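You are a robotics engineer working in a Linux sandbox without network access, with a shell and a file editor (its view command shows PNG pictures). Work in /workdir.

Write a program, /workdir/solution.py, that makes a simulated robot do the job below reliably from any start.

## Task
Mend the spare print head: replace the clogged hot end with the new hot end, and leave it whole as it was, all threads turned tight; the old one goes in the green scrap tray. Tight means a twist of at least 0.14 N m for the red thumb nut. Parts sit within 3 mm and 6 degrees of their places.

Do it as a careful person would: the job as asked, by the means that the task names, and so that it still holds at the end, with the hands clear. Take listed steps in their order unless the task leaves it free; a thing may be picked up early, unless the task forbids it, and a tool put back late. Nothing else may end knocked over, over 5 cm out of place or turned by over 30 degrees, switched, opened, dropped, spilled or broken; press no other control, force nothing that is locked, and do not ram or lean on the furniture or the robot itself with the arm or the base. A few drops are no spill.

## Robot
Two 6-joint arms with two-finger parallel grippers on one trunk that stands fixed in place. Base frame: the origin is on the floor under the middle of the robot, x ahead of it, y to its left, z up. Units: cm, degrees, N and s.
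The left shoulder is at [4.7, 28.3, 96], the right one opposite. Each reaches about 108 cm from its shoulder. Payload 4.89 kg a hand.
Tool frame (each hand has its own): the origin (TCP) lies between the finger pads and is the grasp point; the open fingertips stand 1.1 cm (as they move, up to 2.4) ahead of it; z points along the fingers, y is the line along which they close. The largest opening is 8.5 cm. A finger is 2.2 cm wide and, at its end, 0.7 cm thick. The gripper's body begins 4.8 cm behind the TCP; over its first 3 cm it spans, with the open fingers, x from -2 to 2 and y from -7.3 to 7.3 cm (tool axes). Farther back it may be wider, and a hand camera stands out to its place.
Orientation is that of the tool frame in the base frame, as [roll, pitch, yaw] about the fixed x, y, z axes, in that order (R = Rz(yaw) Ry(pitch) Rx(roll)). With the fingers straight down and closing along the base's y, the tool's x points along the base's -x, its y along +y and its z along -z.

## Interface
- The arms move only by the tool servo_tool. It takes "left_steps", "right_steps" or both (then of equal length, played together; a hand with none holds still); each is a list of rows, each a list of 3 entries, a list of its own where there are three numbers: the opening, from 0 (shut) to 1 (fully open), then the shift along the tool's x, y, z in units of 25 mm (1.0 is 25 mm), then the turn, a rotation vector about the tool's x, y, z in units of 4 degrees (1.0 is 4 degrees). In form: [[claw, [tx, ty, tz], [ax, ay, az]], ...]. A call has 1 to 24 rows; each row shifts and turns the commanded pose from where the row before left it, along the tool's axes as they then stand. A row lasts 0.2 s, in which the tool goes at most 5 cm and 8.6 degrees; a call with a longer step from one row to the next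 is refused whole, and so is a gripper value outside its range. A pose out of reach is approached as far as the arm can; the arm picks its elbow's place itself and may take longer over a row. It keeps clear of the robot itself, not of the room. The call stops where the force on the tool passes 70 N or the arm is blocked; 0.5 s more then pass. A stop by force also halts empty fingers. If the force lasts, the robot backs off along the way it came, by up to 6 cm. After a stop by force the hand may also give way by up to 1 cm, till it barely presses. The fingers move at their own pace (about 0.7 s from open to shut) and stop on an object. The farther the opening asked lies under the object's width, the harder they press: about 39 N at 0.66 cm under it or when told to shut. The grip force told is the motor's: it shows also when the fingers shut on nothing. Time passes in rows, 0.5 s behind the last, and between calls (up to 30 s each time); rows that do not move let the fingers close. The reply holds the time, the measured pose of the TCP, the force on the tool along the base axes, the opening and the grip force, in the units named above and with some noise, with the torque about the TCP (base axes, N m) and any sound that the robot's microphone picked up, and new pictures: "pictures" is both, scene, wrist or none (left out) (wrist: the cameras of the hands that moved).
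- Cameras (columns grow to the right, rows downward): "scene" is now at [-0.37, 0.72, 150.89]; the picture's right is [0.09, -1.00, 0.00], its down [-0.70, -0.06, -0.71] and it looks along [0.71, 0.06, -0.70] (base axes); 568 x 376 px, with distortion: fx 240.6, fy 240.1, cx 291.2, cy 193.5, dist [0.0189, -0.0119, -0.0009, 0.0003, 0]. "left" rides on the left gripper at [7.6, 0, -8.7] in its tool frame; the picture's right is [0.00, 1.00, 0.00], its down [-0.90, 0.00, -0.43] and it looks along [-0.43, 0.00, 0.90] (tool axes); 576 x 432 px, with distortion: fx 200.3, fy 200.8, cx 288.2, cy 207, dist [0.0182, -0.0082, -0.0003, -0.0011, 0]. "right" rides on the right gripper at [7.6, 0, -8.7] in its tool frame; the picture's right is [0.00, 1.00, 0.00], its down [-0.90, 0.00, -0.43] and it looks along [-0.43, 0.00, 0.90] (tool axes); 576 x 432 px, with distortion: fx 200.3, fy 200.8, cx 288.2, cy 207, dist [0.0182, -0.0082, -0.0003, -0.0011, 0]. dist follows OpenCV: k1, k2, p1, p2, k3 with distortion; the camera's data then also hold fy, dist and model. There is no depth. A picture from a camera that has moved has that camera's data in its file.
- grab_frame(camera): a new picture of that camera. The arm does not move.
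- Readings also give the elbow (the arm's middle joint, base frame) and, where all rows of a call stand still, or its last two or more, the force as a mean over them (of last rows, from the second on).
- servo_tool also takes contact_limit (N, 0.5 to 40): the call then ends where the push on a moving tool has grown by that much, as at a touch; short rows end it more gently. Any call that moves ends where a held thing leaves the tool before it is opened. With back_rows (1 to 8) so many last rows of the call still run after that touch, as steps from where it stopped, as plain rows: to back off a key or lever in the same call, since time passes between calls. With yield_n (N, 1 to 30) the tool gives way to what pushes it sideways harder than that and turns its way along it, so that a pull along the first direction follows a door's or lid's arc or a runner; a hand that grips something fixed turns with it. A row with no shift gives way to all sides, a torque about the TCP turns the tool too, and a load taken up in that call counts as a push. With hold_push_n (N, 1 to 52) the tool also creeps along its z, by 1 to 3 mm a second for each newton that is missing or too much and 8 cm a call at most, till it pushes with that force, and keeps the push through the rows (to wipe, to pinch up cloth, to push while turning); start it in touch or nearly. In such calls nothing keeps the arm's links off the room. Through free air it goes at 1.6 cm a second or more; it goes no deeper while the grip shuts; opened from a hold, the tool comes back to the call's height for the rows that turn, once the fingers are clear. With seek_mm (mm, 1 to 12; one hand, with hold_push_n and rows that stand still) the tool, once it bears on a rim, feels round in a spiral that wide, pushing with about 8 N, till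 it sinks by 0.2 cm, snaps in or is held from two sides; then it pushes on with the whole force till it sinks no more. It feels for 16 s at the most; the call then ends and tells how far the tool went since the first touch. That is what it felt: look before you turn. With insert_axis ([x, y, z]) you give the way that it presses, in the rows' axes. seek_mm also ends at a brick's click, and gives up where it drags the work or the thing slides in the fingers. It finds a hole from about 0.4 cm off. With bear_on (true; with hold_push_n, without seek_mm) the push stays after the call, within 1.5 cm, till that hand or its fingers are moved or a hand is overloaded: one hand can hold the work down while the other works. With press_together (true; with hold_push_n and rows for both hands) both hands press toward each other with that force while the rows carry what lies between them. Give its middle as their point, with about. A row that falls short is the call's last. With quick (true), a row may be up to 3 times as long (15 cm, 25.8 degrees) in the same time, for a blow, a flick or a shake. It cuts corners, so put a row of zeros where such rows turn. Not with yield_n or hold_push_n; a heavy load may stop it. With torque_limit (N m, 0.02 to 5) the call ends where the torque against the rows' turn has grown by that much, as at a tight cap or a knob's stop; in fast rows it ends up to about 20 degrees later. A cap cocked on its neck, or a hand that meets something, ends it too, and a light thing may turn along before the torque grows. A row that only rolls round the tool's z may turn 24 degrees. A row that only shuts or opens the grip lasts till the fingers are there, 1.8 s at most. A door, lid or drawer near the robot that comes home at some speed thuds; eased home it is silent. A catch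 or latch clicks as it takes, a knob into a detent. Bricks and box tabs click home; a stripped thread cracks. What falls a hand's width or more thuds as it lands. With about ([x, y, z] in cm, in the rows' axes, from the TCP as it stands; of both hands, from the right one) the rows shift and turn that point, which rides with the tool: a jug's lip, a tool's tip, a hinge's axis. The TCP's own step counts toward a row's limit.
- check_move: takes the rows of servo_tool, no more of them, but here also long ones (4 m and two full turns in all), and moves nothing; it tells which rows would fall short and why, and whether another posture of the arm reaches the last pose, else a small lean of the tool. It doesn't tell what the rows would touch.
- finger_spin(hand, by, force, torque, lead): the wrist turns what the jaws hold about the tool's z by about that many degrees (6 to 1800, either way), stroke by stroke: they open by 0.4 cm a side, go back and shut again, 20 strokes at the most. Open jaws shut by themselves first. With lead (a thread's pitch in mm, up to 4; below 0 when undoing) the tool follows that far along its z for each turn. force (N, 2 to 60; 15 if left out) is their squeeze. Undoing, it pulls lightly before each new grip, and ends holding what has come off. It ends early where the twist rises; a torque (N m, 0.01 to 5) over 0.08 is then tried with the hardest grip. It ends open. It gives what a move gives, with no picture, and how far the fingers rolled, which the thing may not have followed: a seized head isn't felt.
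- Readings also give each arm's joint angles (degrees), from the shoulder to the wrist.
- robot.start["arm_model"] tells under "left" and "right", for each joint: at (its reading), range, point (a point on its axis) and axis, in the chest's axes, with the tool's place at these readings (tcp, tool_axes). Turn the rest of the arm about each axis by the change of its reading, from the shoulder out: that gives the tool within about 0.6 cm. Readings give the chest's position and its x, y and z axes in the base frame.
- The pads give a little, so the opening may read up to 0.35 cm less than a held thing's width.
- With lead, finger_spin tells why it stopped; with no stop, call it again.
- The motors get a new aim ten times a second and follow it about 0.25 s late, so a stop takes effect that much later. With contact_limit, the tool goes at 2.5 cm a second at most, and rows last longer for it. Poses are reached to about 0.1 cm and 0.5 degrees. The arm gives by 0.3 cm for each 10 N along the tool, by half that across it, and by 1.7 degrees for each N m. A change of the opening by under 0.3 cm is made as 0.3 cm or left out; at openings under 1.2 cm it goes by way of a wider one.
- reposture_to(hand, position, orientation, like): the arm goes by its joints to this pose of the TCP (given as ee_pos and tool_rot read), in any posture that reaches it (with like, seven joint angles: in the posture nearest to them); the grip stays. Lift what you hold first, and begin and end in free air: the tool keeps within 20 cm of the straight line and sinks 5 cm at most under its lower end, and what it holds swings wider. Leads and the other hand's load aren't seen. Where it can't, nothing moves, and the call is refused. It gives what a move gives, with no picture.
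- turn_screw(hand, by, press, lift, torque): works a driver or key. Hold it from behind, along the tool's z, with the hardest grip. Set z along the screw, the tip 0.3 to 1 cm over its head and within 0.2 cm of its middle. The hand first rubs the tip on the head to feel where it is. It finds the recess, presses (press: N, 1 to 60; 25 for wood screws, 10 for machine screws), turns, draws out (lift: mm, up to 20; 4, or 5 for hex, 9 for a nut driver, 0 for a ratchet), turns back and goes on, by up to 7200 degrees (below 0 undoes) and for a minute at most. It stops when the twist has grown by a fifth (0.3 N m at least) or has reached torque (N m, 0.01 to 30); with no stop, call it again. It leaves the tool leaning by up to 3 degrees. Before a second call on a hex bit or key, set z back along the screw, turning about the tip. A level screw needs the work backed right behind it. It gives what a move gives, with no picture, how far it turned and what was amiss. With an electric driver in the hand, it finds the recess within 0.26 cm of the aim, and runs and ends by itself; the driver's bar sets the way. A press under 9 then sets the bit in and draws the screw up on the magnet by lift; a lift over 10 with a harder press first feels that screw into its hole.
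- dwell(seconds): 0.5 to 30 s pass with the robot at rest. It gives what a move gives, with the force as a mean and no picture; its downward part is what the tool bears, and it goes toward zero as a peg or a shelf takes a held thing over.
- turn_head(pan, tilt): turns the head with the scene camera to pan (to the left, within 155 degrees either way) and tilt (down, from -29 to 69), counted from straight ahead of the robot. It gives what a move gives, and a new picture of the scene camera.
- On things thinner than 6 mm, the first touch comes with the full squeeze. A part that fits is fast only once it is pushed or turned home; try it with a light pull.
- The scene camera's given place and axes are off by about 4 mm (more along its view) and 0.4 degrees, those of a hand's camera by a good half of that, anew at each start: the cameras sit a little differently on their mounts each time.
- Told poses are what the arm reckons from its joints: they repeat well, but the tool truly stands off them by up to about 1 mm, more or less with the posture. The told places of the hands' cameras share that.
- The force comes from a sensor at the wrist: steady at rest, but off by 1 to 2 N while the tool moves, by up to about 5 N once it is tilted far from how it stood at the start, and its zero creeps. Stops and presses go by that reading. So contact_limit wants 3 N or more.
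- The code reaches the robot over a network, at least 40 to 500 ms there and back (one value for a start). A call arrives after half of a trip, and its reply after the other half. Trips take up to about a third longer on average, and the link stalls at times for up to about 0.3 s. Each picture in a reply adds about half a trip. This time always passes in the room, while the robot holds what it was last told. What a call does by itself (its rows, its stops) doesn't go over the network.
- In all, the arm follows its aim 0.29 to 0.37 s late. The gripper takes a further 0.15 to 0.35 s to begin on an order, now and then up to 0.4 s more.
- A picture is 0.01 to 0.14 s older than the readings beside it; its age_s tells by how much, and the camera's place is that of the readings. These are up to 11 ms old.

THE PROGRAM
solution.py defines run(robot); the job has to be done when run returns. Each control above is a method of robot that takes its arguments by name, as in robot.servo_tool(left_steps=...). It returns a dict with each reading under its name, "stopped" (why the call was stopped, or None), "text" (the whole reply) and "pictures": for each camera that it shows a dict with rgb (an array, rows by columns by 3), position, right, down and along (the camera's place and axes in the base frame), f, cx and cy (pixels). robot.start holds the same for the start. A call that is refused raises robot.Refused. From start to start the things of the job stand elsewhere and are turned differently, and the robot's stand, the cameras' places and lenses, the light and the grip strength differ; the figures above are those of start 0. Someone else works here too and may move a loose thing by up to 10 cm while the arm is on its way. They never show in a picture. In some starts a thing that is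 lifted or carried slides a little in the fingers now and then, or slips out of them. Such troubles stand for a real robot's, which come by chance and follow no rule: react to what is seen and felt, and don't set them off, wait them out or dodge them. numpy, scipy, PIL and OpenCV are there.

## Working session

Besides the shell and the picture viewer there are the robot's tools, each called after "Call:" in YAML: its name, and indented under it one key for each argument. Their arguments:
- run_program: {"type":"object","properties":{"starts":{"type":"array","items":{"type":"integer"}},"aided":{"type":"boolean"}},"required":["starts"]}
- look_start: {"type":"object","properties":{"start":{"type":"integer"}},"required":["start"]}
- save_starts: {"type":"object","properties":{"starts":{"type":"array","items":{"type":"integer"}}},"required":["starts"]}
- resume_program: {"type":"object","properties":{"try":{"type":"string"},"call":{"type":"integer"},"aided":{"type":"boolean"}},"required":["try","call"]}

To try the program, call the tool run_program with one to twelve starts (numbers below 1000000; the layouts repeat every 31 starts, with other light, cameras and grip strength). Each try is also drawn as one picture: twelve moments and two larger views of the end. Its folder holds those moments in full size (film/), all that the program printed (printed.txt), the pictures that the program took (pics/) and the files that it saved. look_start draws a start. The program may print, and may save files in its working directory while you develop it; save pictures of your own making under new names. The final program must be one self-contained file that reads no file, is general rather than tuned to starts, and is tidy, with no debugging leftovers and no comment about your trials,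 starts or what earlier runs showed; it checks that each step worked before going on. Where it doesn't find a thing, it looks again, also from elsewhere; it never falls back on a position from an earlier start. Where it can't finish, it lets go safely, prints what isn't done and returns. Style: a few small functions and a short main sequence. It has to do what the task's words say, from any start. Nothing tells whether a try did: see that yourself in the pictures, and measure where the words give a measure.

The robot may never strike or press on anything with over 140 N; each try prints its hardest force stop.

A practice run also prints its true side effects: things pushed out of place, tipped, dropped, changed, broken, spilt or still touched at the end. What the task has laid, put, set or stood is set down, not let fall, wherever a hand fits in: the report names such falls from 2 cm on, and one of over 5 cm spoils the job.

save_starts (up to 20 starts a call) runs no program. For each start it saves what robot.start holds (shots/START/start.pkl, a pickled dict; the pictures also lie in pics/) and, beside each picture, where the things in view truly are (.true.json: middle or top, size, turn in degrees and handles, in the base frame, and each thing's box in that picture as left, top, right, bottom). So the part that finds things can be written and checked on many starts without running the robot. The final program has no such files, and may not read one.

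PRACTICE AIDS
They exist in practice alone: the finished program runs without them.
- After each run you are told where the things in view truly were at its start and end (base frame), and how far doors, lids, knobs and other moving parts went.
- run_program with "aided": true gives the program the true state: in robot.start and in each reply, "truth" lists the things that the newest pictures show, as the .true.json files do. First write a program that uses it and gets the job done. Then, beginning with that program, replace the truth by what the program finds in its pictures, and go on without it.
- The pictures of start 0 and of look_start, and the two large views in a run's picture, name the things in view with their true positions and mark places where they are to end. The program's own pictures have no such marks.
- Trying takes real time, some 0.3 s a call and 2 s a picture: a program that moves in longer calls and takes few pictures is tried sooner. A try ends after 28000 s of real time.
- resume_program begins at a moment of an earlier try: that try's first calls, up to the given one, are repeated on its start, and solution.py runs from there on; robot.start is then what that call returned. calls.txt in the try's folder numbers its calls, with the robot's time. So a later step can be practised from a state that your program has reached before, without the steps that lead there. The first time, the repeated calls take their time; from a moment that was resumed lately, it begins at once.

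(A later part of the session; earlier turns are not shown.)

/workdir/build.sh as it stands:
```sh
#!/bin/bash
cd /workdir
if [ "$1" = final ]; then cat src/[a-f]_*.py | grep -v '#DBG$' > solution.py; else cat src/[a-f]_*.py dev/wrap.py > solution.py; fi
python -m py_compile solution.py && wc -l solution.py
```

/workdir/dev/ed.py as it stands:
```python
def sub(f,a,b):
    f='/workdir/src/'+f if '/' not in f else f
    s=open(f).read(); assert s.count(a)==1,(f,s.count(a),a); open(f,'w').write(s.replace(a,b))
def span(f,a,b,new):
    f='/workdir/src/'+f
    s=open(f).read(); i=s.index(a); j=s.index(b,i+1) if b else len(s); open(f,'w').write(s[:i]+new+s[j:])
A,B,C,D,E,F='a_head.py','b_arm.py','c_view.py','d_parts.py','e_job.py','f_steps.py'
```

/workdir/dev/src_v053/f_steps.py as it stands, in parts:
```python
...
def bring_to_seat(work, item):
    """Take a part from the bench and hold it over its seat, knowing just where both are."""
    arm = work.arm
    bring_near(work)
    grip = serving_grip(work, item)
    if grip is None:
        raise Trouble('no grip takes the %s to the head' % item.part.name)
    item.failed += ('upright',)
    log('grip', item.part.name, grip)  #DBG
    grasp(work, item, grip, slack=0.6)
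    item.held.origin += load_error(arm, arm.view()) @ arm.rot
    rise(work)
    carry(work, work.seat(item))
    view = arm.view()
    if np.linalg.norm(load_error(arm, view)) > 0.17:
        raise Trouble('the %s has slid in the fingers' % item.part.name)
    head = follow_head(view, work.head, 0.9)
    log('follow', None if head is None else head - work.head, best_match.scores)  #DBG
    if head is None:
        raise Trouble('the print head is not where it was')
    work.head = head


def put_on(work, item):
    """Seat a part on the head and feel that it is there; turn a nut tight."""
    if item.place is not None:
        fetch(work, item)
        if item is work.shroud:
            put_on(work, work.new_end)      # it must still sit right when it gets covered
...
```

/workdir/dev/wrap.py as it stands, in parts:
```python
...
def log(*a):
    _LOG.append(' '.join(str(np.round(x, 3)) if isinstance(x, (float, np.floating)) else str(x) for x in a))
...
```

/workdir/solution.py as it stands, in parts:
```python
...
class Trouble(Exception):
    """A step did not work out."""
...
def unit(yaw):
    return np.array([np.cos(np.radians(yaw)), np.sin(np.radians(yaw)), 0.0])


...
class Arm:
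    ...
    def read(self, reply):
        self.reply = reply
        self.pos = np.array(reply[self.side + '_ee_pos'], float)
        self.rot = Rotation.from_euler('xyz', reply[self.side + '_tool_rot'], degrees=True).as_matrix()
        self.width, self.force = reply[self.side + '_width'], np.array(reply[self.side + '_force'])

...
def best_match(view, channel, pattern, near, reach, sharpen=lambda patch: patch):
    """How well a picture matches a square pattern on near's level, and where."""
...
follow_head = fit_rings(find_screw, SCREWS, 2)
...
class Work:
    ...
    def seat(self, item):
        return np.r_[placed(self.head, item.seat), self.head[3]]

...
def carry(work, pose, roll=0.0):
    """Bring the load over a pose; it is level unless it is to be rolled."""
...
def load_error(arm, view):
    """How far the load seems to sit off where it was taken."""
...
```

```bash
cd /workdir; cat src/d_parts.py src/e_job.py
```

```text
# ---------------------------------------------------------------- the parts
# The head's frame lies midway between its studs, with x toward the nozzle.

@dataclass
class Part:
    name: str
    patches: list           # (colour, height, shape); 'no ...' where a colour must be absent
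    threshold: float        # least score of those patches
    radius: float           # they lie within this square
    period: float = 5.0     # they look the same after this turn
    refine: object = None   # corrects a rough pose from a close picture
    homing: float = 0.0     # how much a candidate loses for each cm from its last place


@dataclass
class LoosePart(Part):
    colours: tuple = ()
    overlaps: tuple = ()    # how well each of them has to match its shape
    solids: list = None     # (its share of each colour, corners)
    two_sided: bool = False     # it is the same upside down
    holds: list = None      # (point, axis, width) by which it can be picked up however it lies
    rolling_holds: list = None  # those about which it can be rolled upright
    roll: float = 56.0      # the hand's pitch at the end of that roll
    alike: float = 360.0    # it looks the same after this turn about its own axis,
    spins: tuple = (0,)     # and after these it can be gripped in the same way
    grip_yaws: tuple = (0,)     # of the hand that puts it on the head
    tips: float = 0.0       # height of the fingertips over its foot in that grip
    width: float = 0.0      # between the fingers
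    opening: float = OPEN   # clears it and its neighbours on the head
    room: object = None     # the bench that it covers, with the fingers round it
    entry: float = 0.0      # how far over its seat it meets the studs or the cradle's rim

    @property
    def corners(self):
        return np.vstack([corners for _, corners in self.solids])

    @property
    def height(self):
        return self.corners[:, 2].max()


SCREWS = cuboid((3.5, -6.8), (3.6, -3.6), (1.8,))
CRADLE = cuboid((-1.65, 1.65), (-1.65, 1.65), (1.6, 2.15))
MOTOR = cuboid((-8.3, -4.1), (-2.1, 2.1), (1.7, 5.0))
HEAD_SOLIDS = [cuboid((-8.5, 5.2), (-5.2, 5.2), (0, 1.7)), CRADLE, MOTOR,
               prism(0.3, (0, 6.0)) + [0, 3.6, 0], prism(0.3, (0, 6.0)) - [0, 3.6, 0]]
TRAY_WALLS = ([cuboid((5.6 * side, 6 * side), (-5, 5), (0, 2.2)) for side in (1, -1)]
              + [cuboid((-6, 6), (4.6 * side, 5 * side), (0, 2.2)) for side in (1, -1)])
HEAT_SINK = cuboid((-1.3, 1.3), (-1.2, 1.2), (0, 2.2))
BLOCK = cuboid((1.73, 2.79), (-0.96, 0.96), (0.39, 1.81))
COLLAR = cuboid((-2.5, -1.3), (-0.6, 0.6), (0.5, 1.7))
X, Y, Z = np.eye(3)
ACROSS_NUT = [((0, 0, 1.4), unit(yaw), 2.2) for yaw in range(0, 180, 30)]

find_screw = ring_finder(0.72, 0.87, ('grey', 0.16, 0.47, 0))
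find_hole = ring_finder(0.6, 0.55, ('grey', 0.3, 9.0, 1))
find_bore = ring_finder(0.64, 0.55, ('brass', 0.2, 0.43, 0), ('grey', 0.25, 0.43, 0.5))
follow_head = fit_rings(find_screw, SCREWS, 2)

HEAD = Part('print head', [
    ('dark', 1.6, box(2.6, 5.0, 5.0)),
    ('dark', 1.6, between(box(-9, -2.5, 2.5), box(-8.3, -2.6, 5.0))),
    ('no dark', 1.6, between(box(-8.7, 5.4, 5.4), box(-9.7, 6.4, 6.4))),
    ('no dark', 5.0, box(-7.9, -4.5, 1.7))],
    0.72, 12.0, 360, fit_rings(find_screw, SCREWS, 3))
WHOLE_HEAD = replace(HEAD, patches=HEAD.patches + [('yellow', 3.4, box(-2.1, 2.1, 4.7))], threshold=0.45)
TRAY = Part('scrap tray', [
    ('green', 1.5, box(-6, 6, 5)),
    ('no green', 1.5, between(box(-6.5, 6.5, 5.5), box(-8, 8, 7)))],
    0.75, 10.6, 180)
SHROUD = LoosePart(
    'fan shroud', [('yellow', 2.5, disc(5.0)), ('no yellow', 2.5, between(disc(6.0), disc(7.0)))], 0.4, 7.5,
    refine=fit_rings(find_hole, [np.array([0, 3.6, 3.0])], 1), homing=0.01,
    colours=('yellow',), overlaps=(0.55,),
    solids=[((1,), cuboid((-2.1, 2.1), (2.7, 4.7), (0, 3))), ((1,), cuboid((-2.1, 2.1), (-2.7, -4.7), (0, 3))),
            ((1,), cuboid((-2.1, 2.1), (-2.7, 2.7), (2.6, 3))), ((0,), cuboid((-2, 2), (-2, 2), (3, 4)))],
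    holds=[((0, 0, 2.9), X, 4.2), ((0, 3.7, 1.4), X, 4.2), ((0, -3.7, 1.4), X, 4.2),
           ((0.8, 0, 3.3), Z, 1.4), ((-0.8, 0, 3.3), Z, 1.4), ((0, 3.5, 1.5), Z, 3.0), ((0, -3.5, 1.5), Z, 3.0)],
    rolling_holds=[((x, y, 0.7), Y, 2.0) for x in (1, -1) for y in (3.7, -3.7)],
    alike=180.0, grip_yaws=(90, 270), tips=2.96, width=4.0, opening=5.2, room=box(-3.6, 3.6, 4.7), entry=4.4)
NUT = LoosePart(
    'thumb nut', [('red', 1.5, disc(1.1)), ('no red', 1.5, between(disc(2.0), disc(2.8)))], 0.6, 3.0,
    refine=fit_rings(find_bore, [np.array([0, 0, 2.2])], 1), homing=0.02,
    colours=('red',), overlaps=(0.66,),
    solids=[((1,), prism(1.15, (0.6, 2.2))), ((1,), prism(0.7, (0, 0.6))),
            ((0,), prism(0.43, (2.2,))), ((0,), prism(0.43, (0,)))],
    holds=ACROSS_NUT + [((0, 0, 1.1), Z, 2.2)], rolling_holds=ACROSS_NUT,
    alike=1.0, spins=(0, 36, -36, 72, -72, 108, -108, 144, -144, 180),
    grip_yaws=(90, 270), tips=0.4, width=2.17, opening=3.0, room=box(-2.6, 2.6, 1.4), entry=0.8)
NEW_END = LoosePart(
    'new hot end', [('blue', 1.5, disc(0.75)), ('no blue', 1.5, between(disc(1.7), disc(2.6)))], 0.65, 5.2,
    refine=fit_blue_block, homing=0.01, colours=('blue', 'ribbed'), overlaps=(0.58, 0.14),
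    solids=[((1, 0), BLOCK), ((0, 1), HEAT_SINK)], two_sided=True,
    holds=[((x, 0, 1.1), axis, 2.4) for x in (0, 1.6, -1.6) for axis in (Y, Z)],
    rolling_holds=[((0.6, 0, 1.1), X, 6.2)], roll=40.0,
    tips=0.55, width=2.42, opening=3.2, room=box(-3.7, 3.7, 2.7), entry=0.25)
OLD_END = replace(
    NEW_END, name='clogged hot end', threshold=0.6, refine=None, homing=0.02,
    colours=('brown', 'ribbed'), overlaps=(0.4, 0.2),
    patches=[('brown', 1.5, disc(1.2)), ('no brown', 1.5, between(disc(3.8), disc(5.0)))],
    solids=[((1, 0), BLOCK), ((1, 1), HEAT_SINK), ((1, 0), COLLAR)], rolling_holds=[])


@dataclass(eq=False)
class Item:
    """A part that is moved: its seat in the head's frame, and its pose when it is off the head."""
    part: LoosePart
    seat: tuple
    place: object = None
    turn: float = 0.0       # while it is held: the hand's yaw less its own,
    pitch: float = 0.0      # the hand's pitch that keeps it level,
    held: Lie = None        # and how it lies in the tool's frame
    failed: tuple = ()      # the holds that were tried in vain since it was last moved


# ---------------------------------------------------------------- looking

BENCH_LEVEL = 80.0      # nominal; the true level is felt on the head
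TRAVEL = 10.6           # heights over the bench: of the empty hand on its way,
CARRY = 7.3             # of a carried part's foot,
CLOSE, WIDE = 11.5, 26.0    # and of the hand for close and wide pictures


class Work:
    """The arms and what is known about the bench."""

    def __init__(self, robot):
        self.robot = robot
        self.arms = self.right, self.left = Arm(robot, 'right'), Arm(robot, 'left')
        self.main = self.arm = self.right       # the one that works on the head, and the one in use
        self.head = None
        self.tray = None
        self.nuts = [Item(NUT, (0, 3.6, 5.2)), Item(NUT, (0, -3.6, 5.2))]
        self.shroud = Item(SHROUD, (0, 0, 1.6))
        self.old_end, self.new_end = Item(OLD_END, (0, 0, 1.9)), Item(NEW_END, (0, 0, 1.9))
        self.items = self.nuts + [self.shroud, self.old_end, self.new_end]

    @property
    def level(self):
        return BENCH_LEVEL if self.head is None else self.head[2]

    def seat(self, item):
        return np.r_[placed(self.head, item.seat), self.head[3]]

    def pose(self, item):
        return self.seat(item) if item.place is None else item.place


def look(work, point, yaw, height, ahead=3.0):
    """Take a picture of a point of the bench from above."""
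    arm = work.arm
    yaw = arm.allowed(point, yaw)
    tcp, lean = arm.aim_at(at_height(point, work.level) - unit(yaw) * ahead, height)
    arm.opening = arm.opening if arm.load else OPEN
    exposed = any(gap(end, work.head) > 18 and end[2] < work.level + 18 for end in (arm.aim, tcp))
    (arm.edge_to if exposed and not arm.load else arm.go)(tcp, yaw, lean)
    view = arm.view()
    if arm.load:
        corners = arm.load.held.points(arm.load.part.corners)
        view.hide(arm.pos + (1.3 * corners - 0.3 * corners.mean(0)) @ arm.rot.T)
    return view


def sweep(arm, point, wrists):
    """The yaws for some wrist angles, or for their opposites if those begin nearer."""
    return arm.yaw_at(point, np.multiply(wrists, 1 if arm.wrist(arm.aim, arm.yaw) > 0 else -1))


def wide_views(work, point):
    return (look(work, point, yaw, WIDE) for yaw in sweep(work.arm, point, [140, 60, -60, -140]))


def guesses(work, part, last):
    """Where to look for a part: where it was last, then wherever wide pictures of the bench suggest."""
    if last is not None:
        yield last
    tried, near = [], at_level(work.head if last is None else last, work.level)
    for offset in ([0, 0, 0], [-12, 14, 0], [0, -20, 0]):
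        for margin, view in product((0.17, -0.03), wide_views(work, work.head[:3] + offset)):
            for guess in candidates(view, part, near, 40 if last is None else 30, part.radius / 18, margin):
                in_reach = min(arm.aim_at(guess, CLOSE)[1] for arm in work.arms) < MAX_LEAN
                if in_reach and all(gap(guess, other) > 3 for other in tried):
                    tried.append(guess)
                    yield guess


def inspect(work, part, guess):
    """Follow a guess up with close pictures till the head or the tray lies right under the camera."""
    for retry in range(3):
        yaw = guess[3] if part.period == 360 else work.arm.handier(guess, guess[3])
        view = look(work, guess, yaw, CLOSE, 7.0 if part is TRAY else 3.0)
        found = candidates(view, part, at_level(guess, work.level), 12, part.radius / 40)
        if not found:
            return None
        pose = part.refine(view, found[0], 1.5) if part.refine else found[0]
        log('inspect', part.name, pose, getattr(best_match, 'scores', ''))  #DBG
        if pose is not None and (retry or (gap(pose, guess) < 3 and abs(pose[3] - guess[3]) < 20)):
            return pose
        guess = found[0]
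    return None


def find(work, part, last):
    """The pose of the head or the tray."""
    for guess in guesses(work, part, last):
        pose = inspect(work, part, guess)
        if pose is not None:
            return pose
    raise Trouble('the %s was not found' % part.name)


def find_head(work):
    work.head = find(work, HEAD, work.head)


def without_likes(work, item, view):
    """Blank out what has a part's colour and is known to be something else."""
    if item.part is SHROUD:
        view.hide(placed(work.head, CRADLE))
    for other in work.items:
        if other is not item and other.part is item.part:
            view.hide(placed(work.pose(other), prism(1.4, (-0.6, 2.4))))
    return view


def survey(work, item, guess):
    """Follow a guess up with a picture from above and three from the sides."""
    part, yaws = item.part, sweep(work.arm, guess, [125, 0, -125])
    views = [without_likes(work, item, look(work, guess, yaws[0], CLOSE, 7.0))]
    for spot in candidates(views[0], part, at_level(guess, work.level), 9, part.radius / 30)[:1]:
        views += [without_likes(work, item, look(work, spot, yaw, CLOSE, 0.0)) for yaw in yaws]
        return fit_lie(views, part, spot)
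    return None


def locate(work, item):
    """How a loose part lies."""
    for guess in guesses(work, item.part, item.place):
        lie = survey(work, item, guess)
        if lie is not None:
            if item.place is not None:      # of the turns that look alike, take the one that it had
                change = item.place[3] - lie.pose[3]
                lie.axes = lie.axes @ turned(UP * (change - wrap(change, item.part.alike)))
            item.place = lie.pose
            return lie
    raise Trouble('the %s was not found' % item.part.name)


# ---------------------------------------------------------------- choosing grips and places
# A grip is (turn, pitch): the hand's yaw less the part's, and the hand's pitch.

MAP_CELL = 0.3
ROLL_FROM = -22.0       # pitch of the hand that takes a part to roll it onto its next face
FINGER = np.vstack([cuboid(np.linspace(-1.1, 1.1, 6), np.arange(*span, 0.4), [-behind])     # from its pad's tip
                    for span, behind in (((0.2, 1.1), 0), ((0.2, 1.9), 1.2), ((2.2, 3.1), 3.5), ((3.4, 5.1), 5.0))])


def grips(part):
    """The ways to hold a part for putting it on the head, the most upright first."""
    return [(turn, pitch) for pitch in (0, -6, 6, -12, 12, -18, 18) for turn in part.grip_yaws]


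def reach_left(arm, part, feet, yaw, pitch):
    """The arm's reserve when it carries a part over these points of the bench; none if its wrist is too twisted."""
    fingers = arm.rotation(None, yaw, 0, pitch)[:, 2]
    tcp = feet[..., :3] + UP * (CARRY + part.tips) - FINGERTIP * fingers
    return np.where(abs(arm.wrist(tcp - 24.2 * fingers, yaw)) < WRIST_LIMIT, arm.reserve(tcp, fingers), -np.inf)


def serves(work, item, grip, feet, yaw, reserve):
    """Whether a grip takes a part, with this yaw on these points of the bench, to its seat and back."""
    arm, seat, (turn, pitch) = work.main, at_level(work.seat(item), work.level), grip
    swing = abs(arm.wrist(feet, yaw + turn) - arm.wrist(seat, seat[3] + turn))
    return ((reach_left(arm, item.part, seat, seat[3] + turn, pitch) > LEAST_RESERVE + 0.1)
            & (reach_left(arm, item.part, feet, yaw + turn, pitch) > reserve)
            & ((swing < 150) | (pitch == 0) | (item.part is not SHROUD)))    # a long swing tips a pitched load


def lowest_tips(work, item, point, yaw, pitch, width):
    """How low the open fingers can come round a part without meeting the head, the tray or another part."""
    fingers = np.vstack([(FINGER + Y * width / 2) * [1, side, 1] for side in (1, -1)])
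    fingers = fingers @ work.arm.rotation(point, yaw, 0, pitch).T
    fingers += at_height(point, -fingers[:, 2].min())
    things = [(work.head, HEAD_SOLIDS), (work.tray, TRAY_WALLS)] + [
        (work.pose(other), [corners for _, corners in other.part.solids]) for other in work.items if other is not item]
    heights = [work.level]
    for pose, solids in things:
        local = (fingers - pose[:3]) @ turned([0, 0, pose[3]])
        for corners in solids:
            over = ((local > corners.min(0) - 0.25) & (local < corners.max(0) + 0.25))[:, :2].all(1)
            heights += list(corners[:, 2].max() - local[over, 2])
    return max(heights) + 0.2


def serving_grip(work, item):
    """A grip that takes a part from where it stands to its seat, if there is one."""
    part = item.part
    for turn, pitch in grips(part):
        for spin in part.spins:
            pose = item.place + [0, 0, 0, spin]
            if (serves(work, item, (turn, pitch), pose, pose[3], REACH_RESERVE)
                    and lowest_tips(work, item, pose[:3], pose[3] + turn, pitch, part.width) < pose[2] + part.tips):
                item.place = pose
                return turn, pitch
    return None


def best_hold(work, item, lie):
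    """The fingertips' point, yaw, pitch and width for picking a part up as it lies; a pitch is for rolling it."""
    arm, part, top = work.arm, item.part, lie.axes[:, 2]
    holds = [(hold, 0.0) for hold in part.holds]
    holds += [(hold, ROLL_FROM) for hold in part.rolling_holds if lie.toppled and arm is work.right]
    options = []
    for index, ((point, axis, width), pitch) in enumerate(holds):
        middle, line = lie.points(point), lie.axes @ axis
        for side, twist, shift in product((90, -90), (0, -15, 15), (0, -0.5, 0.5, -0.9, 0.9)):
            yaw = arm.allowed(middle, heading(line) + side + twist)
            tips = middle + shift * unit(yaw) - 0.6 * UP
            _, lean = hand_for(arm, at_height(tips, work.level + TRAVEL - FINGERTIP), yaw, pitch)
            if pitch and (shift > 0 or lean > 25 or not part.two_sided and top @ unit(yaw) < -0.3):
                continue
            raised = max(lowest_tips(work, item, tips, yaw, pitch, width + 0.8) - tips[2], 0)
            merit = (middle[2] - 6 * line[2] ** 2 + (2 - 6 * raised if pitch else -raised) - 3 * raised ** 2
                     - 0.3 * np.hypot(*point[:2]) - 3 * abs(line @ unit(yaw)) - 2 * abs(shift)
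                     - abs(arm.wrist(middle, yaw)) / 900 - lean / 30 - 2.5 * item.failed.count(index)
                     + 0.3 * (part is NEW_END) * lie.axes[:, 0] @ unit(yaw))
            options.append((merit, index, tips + UP * raised, yaw, pitch, width))
    log('hold', *max(options, key=lambda option: option[0]))  #DBG
    _, index, *hold = max(options, key=lambda option: option[0])
    item.failed += (index,)
    return hold


def free_bench(work, item):
    """A field round the head, and which of its points are bare bench that the big shroud will not need."""
    field = grid(30, MAP_CELL) + work.head[:3]
    seen, bare = np.sum([bare_bench(view, work.head, field) for view in wide_views(work, work.head)], 0)
    _, labels, stats, _ = cv2.connectedComponentsWithStats(np.uint8(2 * bare <= seen))
    stain = stats[labels, cv2.CC_STAT_AREA] * MAP_CELL ** 2 < 5
    free = ((labels == 0) | stain) & ~covered(box(-9.0, 5.7, 6.0), work.head, field)
    if item is not work.shroud and work.shroud.place is None and work.old_end.place is None:
        free &= ~covered(SHROUD.room, best_place(work, work.shroud, field, free)[0], field)
    return field, free


def depth_in(area):
    """How far each point of the field lies inside an area."""
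    return cv2.distanceTransform(np.uint8(area), cv2.DIST_L2, 5) * MAP_CELL


def edge_distance(work, field, free):
    """How far each point of the field is from the floor: any wide area without bench on the robot's side."""
    _, areas = cv2.connectedComponents(np.uint8(depth_in(~free) > 10))
    nearer = np.linalg.norm(field, axis=-1) < np.linalg.norm(work.head[:3])
    return depth_in(~np.isin(areas, areas[nearer & (areas > 0)])) - 10


def best_place(work, item, field, free):
    """A roomy pose for a part, near the head and away from the bench's edge, and a grip that serves there."""
    arm, part, options = work.arm, item.part, []
    room, inland = depth_in(np.pad(free, 1))[1:-1, 1:-1], edge_distance(work, field, free)
    for yaw in work.main.yaw_at(work.head, np.arange(-130, 131, 20)) - part.grip_yaws[0]:
        margin = cv2.erode(room, np.uint8(covered(part.room, [0, 0, 0, yaw], grid(6, MAP_CELL))))
        merit = (np.interp(margin, (0, 0.9, 1.8, 4), (0, 45, 54, 58)) + np.interp(inland, (0, 7, 14), (0, 14, 21))
                 - np.linalg.norm(field - work.head[:3], axis=-1))
        feet, merit = field[margin > 0.25], merit[margin > 0.25]
        lack = REACH_RESERVE - reach_left(arm, part, feet, yaw + item.turn, item.pitch) if arm.load is item else 0
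        for grip in grips(part):
            usable = serves(work, item, grip, feet, yaw, REACH_RESERVE + 0.5) & (lack < 5)
            if usable.any():
                score = np.where(usable, merit - abs(grip[1]) - 6 * np.maximum(lack, 0), -np.inf)
                options.append((score.max(), np.r_[feet[score.argmax()], yaw], grip))
    if not options:
        raise Trouble('there is no free place for the ' + part.name)
    log('place', part.name, *max(options, key=lambda option: option[0]))  #DBG
    return max(options, key=lambda option: option[0])[1:]


def open_place(work, part, field, free):
    """A roomy pose on the bench, at which the right hand can also pitch far over toward the bench's open side."""
    arm = work.right
    yaw = arm.azimuth(work.head) + 72

    def area(obstacles, shape):
        kernel = np.float32(covered(shape, [0, 0, 0, yaw], grid(30, MAP_CELL)))
        return cv2.filter2D(np.float32(obstacles), -1, kernel * MAP_CELL ** 2)

    tall = covered(box(-8.5, 5.2, 5.2), work.head, field) | covered(SHROUD.room, work.pose(work.shroud), field)
    above = field + UP * TRAVEL
    reserve = np.min([arm.reserve(above, arm.rotation(None, yaw, 0, part.roll)[:, 2]) - 3,
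                      3 * (arm.reserve(above) + 7), work.main.reserve(above)], 0)
    under_hand = box(28 - part.roll, -2, 9)     # the farther over, the longer it lies low
    cost = (6 * area(~free, box(-4, 4, 5.5)) + 0.3 * area(~free, box(-12, -4, 6)) + area(tall, under_hand)
            + np.linalg.norm(field - work.head[:3], axis=-1) - 8 * np.minimum(reserve, 0))
    log('open place', field.reshape(-1, 3)[cost.argmin()], yaw, cost.min(), reserve.ravel()[cost.argmin()])  #DBG
    return np.r_[field.reshape(-1, 3)[cost.argmin()], yaw]


# ---------------------------------------------------------------- handling

def rise(work):
    """Lift the hand, or its load, clear of the studs."""
    arm = work.arm
    height = work.level + (CARRY + arm.load_depth(arm.rot) if arm.load else TRAVEL) - arm.pos[2]
    if height > 0.3:
        arm.go(arm.aim + UP * height, step=2.0)


def use_arm(work, arm):
    """Take the other arm out of the way."""
    other = work.left if arm is work.right else work.right
    rest = np.array([42.0, 36.0 * other.sign, 114.0])
    if gap(other.aim, rest) > 1:
        other.go(other.aim + (UP - 0.4 * unit(other.azimuth(other.aim))) * max(work.level + 20 - other.aim[2], 0))
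        other.go(rest, other.yaw_at(rest, 0))
    work.arm = arm


def finger_lift(width):
    """How far the fingertips draw back as they open this wide."""
    return 1.33 * ((width - 1.1) / 7.4) ** 2


def hand_for(arm, tips, yaw, pitch=0.0):
    """The TCP and the least lean that put the fingertips at a point."""
    _, lean = arm.aim_at(tips, FINGERTIP, yaw, pitch, LEAST_RESERVE)
    rot = arm.rotation(tips, yaw, lean, pitch)
    return tips + UP * 1.1 * np.abs(rot[2, :2]).sum() - FINGERTIP * rot[:, 2], lean


def come_down(work, tips, yaw, opening, pitch=0.0):
    """Lower the open fingertips to a point."""
    arm, above = work.arm, at_height(tips, work.level + TRAVEL - FINGERTIP)
    tcp, lean = hand_for(arm, above, yaw, pitch)
    arm.opening = opening + lean / 30
    arm.go(tcp, yaw, lean, pitch)
    if abs(arm.width - arm.opening) > 0.3:
        arm.fingers(arm.opening)
    arm.idle_force = arm.force
    if arm.feel(tcp + tips - above, step=0.35) and arm.pos[2] > (tcp + tips - above)[2] + 0.3:
        raise Trouble('the fingers met something on their way down')


def shut_on(arm, name, width, tolerance=0.16):
    if abs(arm.fingers(0) - width) > tolerance:
        raise Trouble('the fingers did not shut on the ' + name)


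def take(work, item, lie, tips, turn, pitch):
    """Note how a part lies in the fingers that have just shut on it."""
    arm = work.arm
    pitch += arm.lean * unit(arm.azimuth(tips)) @ unit(arm.yaw)
    square = arm.rotation(None, arm.yaw, 0, pitch)
    item.held = Lie((tips - arm.pos) @ arm.rot * [1, 0, 1] + (lie.origin - tips) @ square, square.T @ lie.axes)
    item.turn, item.pitch, arm.load = turn, pitch, item


def grasp(work, item, grip, slack=0.0):
    """Grip a part that stands upright, on its seat or on the bench."""
    part, pose, (turn, pitch) = item.part, work.pose(item), grip
    tips = pose[:3] + UP * part.tips
    come_down(work, tips, pose[3] + turn, part.opening + slack, pitch)
    item.place = pose
    shut_on(work.arm, part.name, part.width)
    take(work, item, Lie(pose[:3], turned([0, 0, pose[3]])), tips, turn, pitch)


def lift_out(work):
    """Lift the load, gently at first, from a place that it is not to go back to."""
    arm, item, start = work.arm, work.arm.load, work.arm.pos
    if arm.feel(start + UP, step=0.12, limit=9.0) or arm.force[2] < arm.idle_force[2] - 2.5:
        arm.feel(start, limit=9.0)
        arm.load = None
        item.place = None if gap(item.place, work.seat(item)) < 0.3 else item.place
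        raise Trouble('the %s is still fast' % item.part.name)
    item.place = None
    rise(work)


def draw_out(work, item, lie):
    """Draw a part that the fingers cannot get round into the open, with their shut tips on its top."""
    arm, corners = work.arm, lie.points(item.part.corners)
    top = corners[corners[:, 2] > corners[:, 2].max() - 0.3].mean(0)

    def hindrance(way):
        path = [top + distance * unit(way) for distance in (-0.4, 0.8, 2.0, 3.5)]
        return sum(lowest_tips(work, item, point, way, 0, 0) + gap(point, work.head) / 100 for point in path)

    way = min(range(0, 360, 15), key=hindrance)
    log('draw out', top, way, hindrance(way) / 4)  #DBG
    come_down(work, top - 0.4 * unit(way) + UP * 0.6, arm.handier(top, way), 0)
    arm.feel(arm.aim - UP * 1.2)
    arm.feel(arm.aim + 4 * unit(way) - UP * 0.1, step=0.3, limit=6.0)
    item.failed = ()
    raise Trouble('the %s had to be drawn into the open' % item.part.name)


def pick_up(work, item, lie):
    """Lift a part however it lies, with an arm that reaches it well. True if it is held for rolling it over."""
    for other in work.items:        # its neighbours may have been moved, too
        if other is not item and other.place is not None and gap(other.place, lie.origin) < 9.5:
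            locate(work, other)
    leans = {arm: arm.aim_at(lie.pose, TRAVEL)[1] for arm in work.arms}
    wanted = work.right if lie.toppled and item.part.rolling_holds else work.main
    use_arm(work, wanted if leans[wanted] < 18 else min(leans, key=leans.get))
    if len(item.failed) > 2:
        draw_out(work, item, lie)
    tips, yaw, pitch, width = best_hold(work, item, lie)
    come_down(work, tips - UP * finger_lift(width), yaw, width + 1.4, pitch)
    shut_on(work.arm, item.part.name, width, 0.95)
    turn = yaw - lie.pose[3]
    turn = yaw - heading(lie.axes[:, 2]) if lie.toppled else turn - wrap(turn - item.part.grip_yaws[0], 180)
    take(work, item, lie, tips, turn, pitch)
    slope = np.degrees(np.arctan2(lie.axes[:, 2] @ unit(yaw), lie.axes[2, 2]))
    item.pitch = np.clip(item.pitch + wrap(slope, 90), -25, 35)
    lift_out(work)
    item.failed = ()
    return bool(pitch)


def carry(work, pose, roll=0.0):
    """Bring the load over a pose; it is level unless it is to be rolled."""
    arm, item = work.arm, work.arm.load
    yaw, pitch = (pose[3], roll) if roll else (arm.allowed(pose, pose[3] + item.turn), item.pitch)
    _, lean = hand_for(arm, at_height(pose, work.level + CARRY + item.part.tips), yaw, pitch)
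    rot = arm.rotation(pose, yaw, lean, pitch)
    tcp = pose[:3] - rot @ item.held.points(UP * item.part.height / 2)
    arm.go(at_height(tcp, work.level + CARRY + arm.load_depth(rot)), yaw, lean, pitch, step=2.5)


def lower(work, level):
    """Lower the load till it touches."""
    arm, item = work.arm, work.arm.load
    end = at_height(arm.aim, level + arm.load_depth(arm.rot))
    touched = arm.feel(end + UP, step=0.45) or arm.feel(end - UP)
    log('lower', touched, arm.pos[2] - end[2])  #DBG
    if not touched or arm.pos[2] > end[2] + 1.6:
        item.place = None
        raise Trouble('the %s found nothing to stand on' % item.part.name)
    item.place, arm.load = arm.load_pose, None


def release(work, opening):
    work.arm.fingers(opening)
    rise(work)


def set_down(work, pose):
    carry(work, pose)
    lower(work, pose[2])
    release(work, work.arm.width + 1.3)


def roll_over(work, pose):
    """Set the load down on an edge, so far rolled that it comes to rest on its next face."""
    arm = work.arm
    carry(work, pose, arm.load.part.roll)
    lower(work, pose[2])
    arm.fingers(arm.width + 0.8)
    arm.go(arm.aim - 3.5 * arm.rot[:, 2], step=0.5)
    rise(work)
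    arm.go(arm.aim, pose[3])


def let_go(work):
    """Set down whatever is held, where it came from if it can be, and lift the hand clear."""
    arm, item = work.arm, work.arm.load
    if not item and arm.opening == 0:
        arm.fingers(max(arm.width + 0.8, 1.3))
    rise(work)
    if item:
        set_down(work, open_place(work, item.part, *free_bench(work, item)) if item.place is None else item.place)


def height_error(work, item):
    """Feel with shut fingers how much higher a part's top is than on its seat."""
    arm, seat = work.arm, work.seat(item)
    tcp = seat[:3] + UP * (item.part.height + FINGERTIP)
    arm.opening = 0.0
    arm.go(at_height(tcp, work.level + TRAVEL), arm.handier(tcp, seat[3]))
    arm.fingers(0)
    if not arm.feel(tcp + UP * 0.8, step=0.35):
        arm.feel(tcp - UP * 1.3, step=0.1)
    error = arm.pos[2] - tcp[2]
    log('height', item.part.name, error)  #DBG
    rise(work)
    return error
```

```bash
cd /workdir; cat src/f_steps.py; ls runs | tail -8
```

```text
# ---------------------------------------------------------------- getting ready

THREAD, THREAD_PITCH = 0.6, 0.1     # how far a nut runs down, in all and with each turn


def spot_head(work):
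    """A rough pose of the head from the scene camera."""
    picture = work.robot.start['pictures']['scene']
    for pan, tilt in ((0, 45), (-30, 45), (30, 45), (0, 25), (0, 45)):
        found = candidates(View(picture), WHOLE_HEAD, np.array([70, 0, BENCH_LEVEL, 0]), 55, 0.5)
        if found:
            return found[0]
        picture = work.robot.turn_head(pan=pan, tilt=tilt)['pictures']['scene']
    raise Trouble('the print head was not found')


def stud_reserve(arm, head):
    return arm.reserve(placed(head, cuboid((0,), (3.6, -3.6), (TRAVEL,)))).min()


def bring_near(work, spare=0.0):
    """Find the head, and slide it by its motor if the upright hand cannot work on it there."""
    arm, motor = work.arm, MOTOR.mean(0)
    for _ in range(3):
        find_head(work)
        head = work.head
        lack, wrist = REACH_RESERVE - stud_reserve(arm, head), arm.wrist(head, head[3])
        if lack < -spare and 10 * spare - WRIST_LIMIT < wrist < WRIST_LIMIT:
            return
        goal = head.copy()
        goal[3] += wrist - np.clip(wrist, 10 - WRIST_LIMIT, WRIST_LIMIT - 3)
        goal[:3] -= unit(heading(head[:3] - arm.base)) * max(lack + 1.0, 0)
        log('drag', goal - head)  #DBG
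        come_down(work, placed(head, motor), arm.handier(head, head[3]), 6.0)
        shut_on(arm, 'motor', 4.2, 0.25)
        arm.go(arm.aim + placed(goal, motor) - placed(head, motor), arm.yaw + goal[3] - head[3], arm.lean, step=0.3)
        release(work, 6.0)
        work.head = goal
    raise Trouble('the print head is out of reach')


def calibrate(work):
    """Find how the hand's camera really sits, from the head's screws seen from four sides."""
    arm, head, seen = work.arm, work.head, []
    for yaw in sorted(head[3] + np.arange(0, 360, 90), key=lambda yaw: arm.wrist(head, yaw)):
        view = look(work, placed(head, [-1, 0, 0]), yaw, CLOSE, 3.5)
        points = [(screw, find_screw(view, placed(head, screw), 1.5)) for screw in SCREWS]
        seen += [(view, screw, view.pixels(point)) for screw, point in points if point is not None]

    def misfit(values):
        pose, errors = head + np.insert(values[6:], 2, 0), [0.6 * values[:6]]
        for view, screw, pixel in seen:
            view.mount = values[:6]
            errors.append(view.pixels(placed(pose, screw)) - pixel)
        return np.concatenate(errors)

    fit = least_squares(misfit, np.zeros(9), loss='soft_l1', f_scale=0.3)
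    log('calibrate', len(seen), fit.x, np.percentile(np.abs(fit.fun), [50, 80, 100]))  #DBG
    if len(seen) < 7 or np.percentile(np.abs(fit.fun), 80) > 0.6:
        raise Trouble('the pictures of the head do not agree')
    arm.mount, work.head = fit.x[:6], head + np.insert(fit.x[6:], 2, 0)


def set_up(work):
    work.head = spot_head(work)
    for _ in range(2):
        work.main = max(work.arms, key=lambda arm: min(stud_reserve(arm, work.head), 3.0))
        use_arm(work, work.main)
        find_head(work)
    bring_near(work, spare=0.5)
    error = height_error(work, work.nuts[0]) + THREAD
    if error < -0.55:
        raise Trouble('the fingers felt no thumb nut on its stud')
    work.head[2] += error
    calibrate(work)
    work.tray = find(work, TRAY, work.tray)


def in_tray(work, lie, part):
    middle = lie.points(UP * part.height / 2)
    return covered(box(-4.7, 4.7, 3.7), work.tray, middle) and middle[2] < work.level + 1.1 + part.height / 2


def fetch(work, item):
    """Find a loose part, and move it till it stands upright where a grip takes it to its seat."""
    bench = None
    for _ in range(8):
        lie = locate(work, item)
        upright = lie.axes[2, 2] > 0.95 and abs(lie.origin[2] - work.level) < 0.5
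        if upright and not in_tray(work, lie, item.part) and len(item.failed) < 2:
            item.place = at_level(lie.pose, work.level)
            if serving_grip(work, item):
                return
        bench = bench or free_bench(work, item)
        if pick_up(work, item, lie):
            roll_over(work, open_place(work, item.part, *bench))
        else:
            set_down(work, open_place(work, item.part, *bench) if lie.toppled else best_place(work, item, *bench)[0])
        use_arm(work, work.main)
    raise Trouble('the %s could not be stood up within reach' % item.part.name)


# ---------------------------------------------------------------- threads

STROKE = 324.0          # a whole number of the nut's ten flats
TURNING_TIPS = 0.88     # height of the fingertips over a loose nut's foot at which they pass over the fan
PRESS = 15.0            # N; keeps the loose head from turning along
TIGHT = 0.26            # N m; well over the 0.14 that is asked for


def regrip(work, nut, wrist):
    """Swing the open fingers round to this wrist angle and take the nut anew."""
    arm, tcp = work.arm, work.seat(nut)[:3] + UP * (TURNING_TIPS + FINGERTIP)
    arm.fingers(NUT.opening)
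    arm.go(tcp, arm.yaw_at(tcp, wrist))
    shut_on(arm, NUT.name, NUT.width, 0.25)


def reach_round(work, nut, wrist):
    tips = work.seat(nut)[:3] + UP * TURNING_TIPS
    come_down(work, tips, work.arm.yaw_at(tips, wrist), NUT.opening)


def turns(arm, angle, rate):
    """Rows that turn clockwise, at most rate degrees each, and follow the thread."""
    count = int(abs(angle) / rate - 0.01) + 1
    return [arm.row((0, 0, THREAD_PITCH * angle / count / 360), (0, 0, angle / count))] * count


def unscrew(work, nut, yaw):
    """Undo a nut and leave it loose on its stud, with two flats toward fingers of this yaw."""
    arm = work.arm
    reach_round(work, nut, STROKE / 2)
    shut_on(arm, NUT.name, NUT.width, 0.25)
    arm.press(turns(arm, -72, 6), PRESS)
    for angle in [-STROKE] * 7 + [(arm.wrist(arm.pos, yaw) - STROKE / 2) % 36 - 72]:
        regrip(work, nut, STROKE / 2)
        if arm.play(turns(arm, angle, 23.5), torque_limit=0.1):
            regrip(work, nut, STROKE / 2)
            arm.press(turns(arm, -108, 8), PRESS)
    release(work, NUT.opening)


def tighten(work, nut):
    """Run a nut down, turn it tight while pressing the head onto the bench, and try it with a new grip."""
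    arm = work.arm
    reach_round(work, nut, -STROKE / 2)
    for _ in range(6):
        regrip(work, nut, -STROKE / 2)
        if arm.play(turns(arm, STROKE, 23.5), torque_limit=0.08):
            break
    for rate, limit in ((9, 0.1), (3.5, TIGHT), (2.5, TIGHT)):
        for _ in range(16):
            regrip(work, nut, -STROKE / 2)
            if 'torque' in str(arm.press(turns(arm, 16 * rate, rate), PRESS, torque_limit=limit)):
                break
        else:
            raise Trouble('a thumb nut does not get tight')
    release(work, NUT.opening)
    if abs(height_error(work, nut) + THREAD) > 0.12:
        raise Trouble('a thumb nut is not down on the shroud')


# ---------------------------------------------------------------- taking apart and putting together

def take_off(work, item):
    """Take a nut or the shroud off the head and set it down beside it."""
    if item.place is not None:
        fetch(work, item)
        return
    bring_near(work)
    place, grip = best_place(work, item, *free_bench(work, item))
    bring_near(work)
    if item.part is NUT:
        unscrew(work, item, work.head[3] + grip[0])
        find_head(work)
    grasp(work, item, grip)
    lift_out(work)
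    set_down(work, place)


def scrap(work, item):
    """Take the old hot end out of its cradle and lay it in the tray."""
    work.tray = find(work, TRAY, work.tray)
    if item.place is None:
        bring_near(work)
        item.place = work.seat(item)
        grasp(work, item, (work.arm.handier(work.head, work.head[3]) - work.head[3], 0))
        lift_out(work)
    else:
        lie = locate(work, item)
        if in_tray(work, lie, item.part):
            return
        pick_up(work, item, lie)
    work.tray = find(work, TRAY, work.tray)
    set_down(work, np.r_[work.tray[:3] + UP * 0.4, work.arm.handier(work.tray, work.tray[3]) - item.turn])
    if not in_tray(work, locate(work, item), item.part):
        raise Trouble('the clogged hot end is not in the tray')


def load_error(arm, view):
    """How far the load seems to sit off where it was taken."""
    part = arm.load.part
    ideal = np.r_[arm.load_pose[:3], arm.yaw - part.grip_yaws[0]]
    pose = part.refine(view, ideal, 0.7)
    log('grip_error', part.name, None if pose is None else (pose - ideal)[:3] @ turned([0, 0, arm.yaw]), best_match.scores[-1:])  #DBG
    if pose is None:
        raise Trouble('the %s is not seen between the fingers' % part.name)
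    return (pose - ideal)[:3]


def seat_load(work):
    """Lower the load onto its seat, feeling round for the way in if it lands on a rim."""
    arm, item = work.arm, work.arm.load
    home, entry = arm.pos + (work.seat(item) - arm.load_pose)[:3], item.part.entry
    if not arm.feel(home + UP * (entry + 0.35), step=0.3):
        log('settled', arm.pos - home)  #DBG
        arm.feel(home - UP * 0.5, step=0.1 if entry < 1 else 0.2, limit=4.0)
    log('seat', item.part.name, arm.pos - home)  #DBG
    if arm.pos[2] > home[2] + entry / 2:
        arm.press([arm.row()] * 24, 8, seek_mm=3)
        log('seek', item.part.name, arm.pos - home)  #DBG
    elif arm.pos[2] > home[2] + 0.12:
        arm.press([arm.row()] * 10, 8)
        log('push', item.part.name, arm.pos - home)  #DBG
    if not -0.45 < arm.pos[2] - home[2] < 0.15 + entry / 5:
        raise Trouble('the %s does not go into its seat' % item.part.name)
    item.place, arm.load = None, None
    release(work, item.part.opening)


def bring_to_seat(work, item):
    """Take a part from the bench and hold it over its seat, knowing just where both are."""
    arm = work.arm
    bring_near(work)
    grip = serving_grip(work, item)
    if grip is None:
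        raise Trouble('no grip takes the %s to the head' % item.part.name)
    item.failed += ('upright',)
    log('grip', item.part.name, grip)  #DBG
    grasp(work, item, grip, slack=0.6)
    item.held.origin += load_error(arm, arm.view()) @ arm.rot
    rise(work)
    for back in (0.0, 1.2):     # from right above, the load may hide one of the head's screws
        carry(work, work.seat(item) - np.r_[back * unit(arm.yaw), 0])
        view = arm.view()
        if np.linalg.norm(load_error(arm, view)) > 0.17:
            raise Trouble('the %s has slid in the fingers' % item.part.name)
        head = follow_head(view, work.head, 0.9)
        log('follow', back, None if head is None else head - work.head, best_match.scores)  #DBG
        if head is not None:
            work.head = head
            return
    raise Trouble('the print head is not where it was')


def put_on(work, item):
    """Seat a part on the head and feel that it is there; turn a nut tight."""
    if item.place is not None:
        fetch(work, item)
        if item is work.shroud:
            put_on(work, work.new_end)      # it must still sit right when it gets covered
        bring_to_seat(work, item)
        seat_load(work)
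    bring_near(work)
    low, high = (-THREAD - 0.12, 0.4) if item.part is NUT else (-0.15, 0.1)
    if not low < height_error(work, item) < high:
        item.place = work.seat(item)
        raise Trouble('the %s does not sit right' % item.part.name)
    if item.part is NUT:
        tighten(work, item)


def attempt(work, step, *args, tries=12):
    """Do a step, beginning anew with empty hands when something goes wrong."""
    for _ in range(tries):
        try:
            log('STEP', step.__name__, args and args[0].part.name)  #DBG
            let_go(work)
            if work.arm is not work.main:
                use_arm(work, work.main)
            step(work, *args)
            return True
        except Trouble as trouble:
            print('%s: %s' % (step.__name__.replace('_', ' '), trouble))
            log('TROUBLE', trouble)  #DBG
    return False


def withdraw(work):
    for arm in work.arms:
        use_arm(work, arm)


def run(robot):
    work = Work(robot)
    first, second = work.nuts
    steps = [(set_up,), (fetch, work.new_end),
             (take_off, first), (take_off, second), (take_off, work.shroud), (scrap, work.old_end),
             (put_on, work.new_end), (put_on, work.shroud), (put_on, first), (put_on, second)]
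    while steps and attempt(work, *steps[0]):
        steps.pop(0)
    attempt(work, withdraw)
    for step, *items in steps:
        print('Not done:', step.__name__.replace('_', ' '), *[item.part.name for item in items])
060_start156
060_start160
060_start162
060_start164
060_start165
061_start124
062_start124
062_start126
```

```bash
cd /workdir; cat > /tmp/e.py <<'EOF'
exec(open('/workdir/dev/ed.py').read())
span(F, "    for back in (0.0, 1.2):", "\n\ndef put_on", '''    carry(work, work.seat(item))
    view = arm.view()
    head = follow_head(view, work.head, 0.9)
    log('follow', None if head is None else head - work.head, best_match.scores)  #DBG
    if head is None:        # from right above, the load may hide one of the head's screws
        carry(work, work.seat(item) - np.r_[1.2 * unit(work.head[3]), 0])
        head = follow_head(arm.view(), work.head, 0.9)
        log('follow aside', None if head is None else head - work.head, best_match.scores)  #DBG
        carry(work, work.seat(item))
        view = arm.view()
    if np.linalg.norm(load_error(arm, view)) > 0.17:
        raise Trouble('the %s has slid in the fingers' % item.part.name)
    if head is None:
        raise Trouble('the print head is not where it was')
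    work.head = head
''')
EOF
python /tmp/e.py; ./build.sh; sed -i "s/    if head is None:        # from right above/    if True:        # from right above/" solution.py; grep -n "from right above" solution.py; cat dev/ev.sh
```

```text
1499 solution.py
1387:    if True:        # from right above, the load may hide one of the head's screws
#!/bin/bash
# ev.sh RUN [from to] : events only
awk -v a=${2:-0} -v b=${3:-99999} '/^#/{n=substr($1,2)+0; if ($0 ~ /stopped/ && n>=a && n<=b) print; next} n>=a&&n<=b{print n": "$0}' /workdir/runs/$1/log.txt | grep -v "^[0-9]*: \(drift\|cand\|inspect\|place fan${X}\)" | sed "s/np.float64//g; s/array//g; s/  */ /g; s/{'contact_limit': /cl/; s/stopped in row.*/STOP/; s/TRUTH \(.*\) ((.*-> /T \1 /" | cut -c1-${W:-150}
```

Call:
run_program:
  starts: [124,126]

```text
start 124: the program ran to its end; ended at 1088 s after 499 calls; force stops 0; side effects: none; picture: runs/063_start124/film.png
truly, at the start (base frame, cm): spare print head middle [74.9, -3.9, 83.0], turned -62.0 degrees; new hot end middle [87.7, -9.8, 81.1], turned 175.0 degrees; fan shroud middle [75.7, -5.4, 83.6], turned -62.0 degrees; red thumb nut middle [72.5, -7.1, 85.7], turned -62.0 degrees; red thumb nut middle [78.8, -3.7, 85.7], turned -62.0 degrees; clogged hot end middle [75.9, -5.9, 83.0], turned -62.0 degrees; green scrap tray top [61.5, 11.3, 80.4], turned -45.0 degrees; cross screwdriver middle [62.9, 46.0, 92.5], turned 39.0 degrees; green scrap tray middle [61.5, 11.3, 81.1], turned -45.0 degrees; red spare gear middle [70.7, 26.2, 80.7], turned -5.0 degrees; yellow spare gear middle [77.8, 18.4, 80.7], turned -45.0 degrees; blue spare gear middle [77.1, 24.8, 80.7], turned -25.0 degrees; yellow filament offcut middle [77.9, 29.9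, 80.1], turned -37.0 degrees
truly, at the end (base frame, cm): spare print head middle [75.0, -4.0, 83.0], turned -59.0 degrees; new hot end middle [76.2, -6.0, 83.0], turned -59.0 degrees; fan shroud middle [75.8, -5.4, 83.6], turned -59.0 degrees; red thumb nut middle [72.8, -7.3, 85.7], turned 167.0 degrees; red thumb nut middle [78.9, -3.6, 85.7], turned 167.0 degrees; clogged hot end middle [61.9, 10.9, 81.5], turned -45.0 degrees; green scrap tray top [61.5, 11.3, 80.4], turned -45.0 degrees; cross screwdriver middle [62.9, 46.0, 92.5], turned 39.0 degrees; wiping cloth middle [45.5, 62.3, 91.3], its own corners [[28.4, 62.5, 91.3], [44.6, 45.7, 91.4], [61.7, 61.9, 91.3], [45.5, 78.6, 91.3]], 100% lying open
truly, parts that move: dryer start button slides from 0 (shut) to 2 (open) mm: -0 at the start, -0 to -0 on the way, -0 at the end; dryer heat dial turns from 0 (shut) to 240 (open) degrees: 0 at the start, 0 to 0 on the way, 0 at the end
calls 499 time 1088.2 cpu 29

start 126: the program ran to its end; ended at 1027 s after 482 calls; force stops 0; side effects: none; picture: runs/063_start126/film.png
truly, at the start (base frame, cm): spare print head middle [81.2, 6.0, 83.0], turned -43.0 degrees; new hot end middle [79.8, -8.0, 81.1], turned -108.0 degrees; fan shroud middle [82.4, 4.9, 83.6], turned -43.0 degrees; red thumb nut middle [80.0, 2.2, 85.7], turned -43.0 degrees; red thumb nut middle [84.9, 7.5, 85.7], turned -43.0 degrees; clogged hot end middle [82.9, 4.5, 83.0], turned -43.0 degrees; green scrap tray top [61.5, 18.4, 80.4], turned -45.0 degrees; green scrap tray middle [61.5, 18.4, 81.1], turned -45.0 degrees; red spare gear middle [70.7, 33.2, 80.7], turned -5.0 degrees; cross screwdriver middle [62.9, 53.0, 92.5], turned 39.0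 degrees; yellow spare gear middle [77.8, 25.5, 80.7], turned -45.0 degrees; blue spare gear middle [77.1, 31.8, 80.7], turned -25.0 degrees; yellow filament offcut middle [77.9, 36.9, 80.1], turned -37.0 degrees; printed case lid middle [85.9, 19.4, 80.8], turned -41.0 degrees
truly, at the end (base frame, cm): spare print head middle [81.2, 6.4, 83.0], turned -39.0 degrees; new hot end middle [82.9, 5.0, 83.0], turned -39.0 degrees; fan shroud middle [82.5, 5.4, 83.6], turned -39.0 degrees; red thumb nut middle [80.2, 2.6, 85.7], turned 179.0 degrees; red thumb nut middle [84.8, 8.2, 85.7], turned -179.0 degrees; clogged hot end middle [62.1, 18.1, 81.5], turned -45.0 degrees; green scrap tray top [61.5, 18.4, 80.4], turned -45.0 degrees; cross screwdriver middle [62.9, 53.0, 92.5], turned 39.0 degrees; wiping cloth middle [45.5, 69.3, 91.3], its own corners [[28.5, 69.5, 91.3], [44.6, 52.7, 91.4], [61.7, 68.9, 91.3], [45.6, 85.7, 91.3]], 100% lying open; green scrap tray middle [61.5, 18.4, 81.1], turned -45.0 degrees; red spare gear middle [70.7, 33.2, 80.7], turned -5.0 degrees
truly, parts that move: dryer start button slides from 0 (shut) to 2 (open) mm: -0 at the start, -0 to -0 on the way, -0 at the end; dryer heat dial turns from 0 (shut) to 240 (open) degrees: 0 at the start, 0 to 0 on the way, 0 at the end
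calls 482 time 1027.2 cpu 28
```

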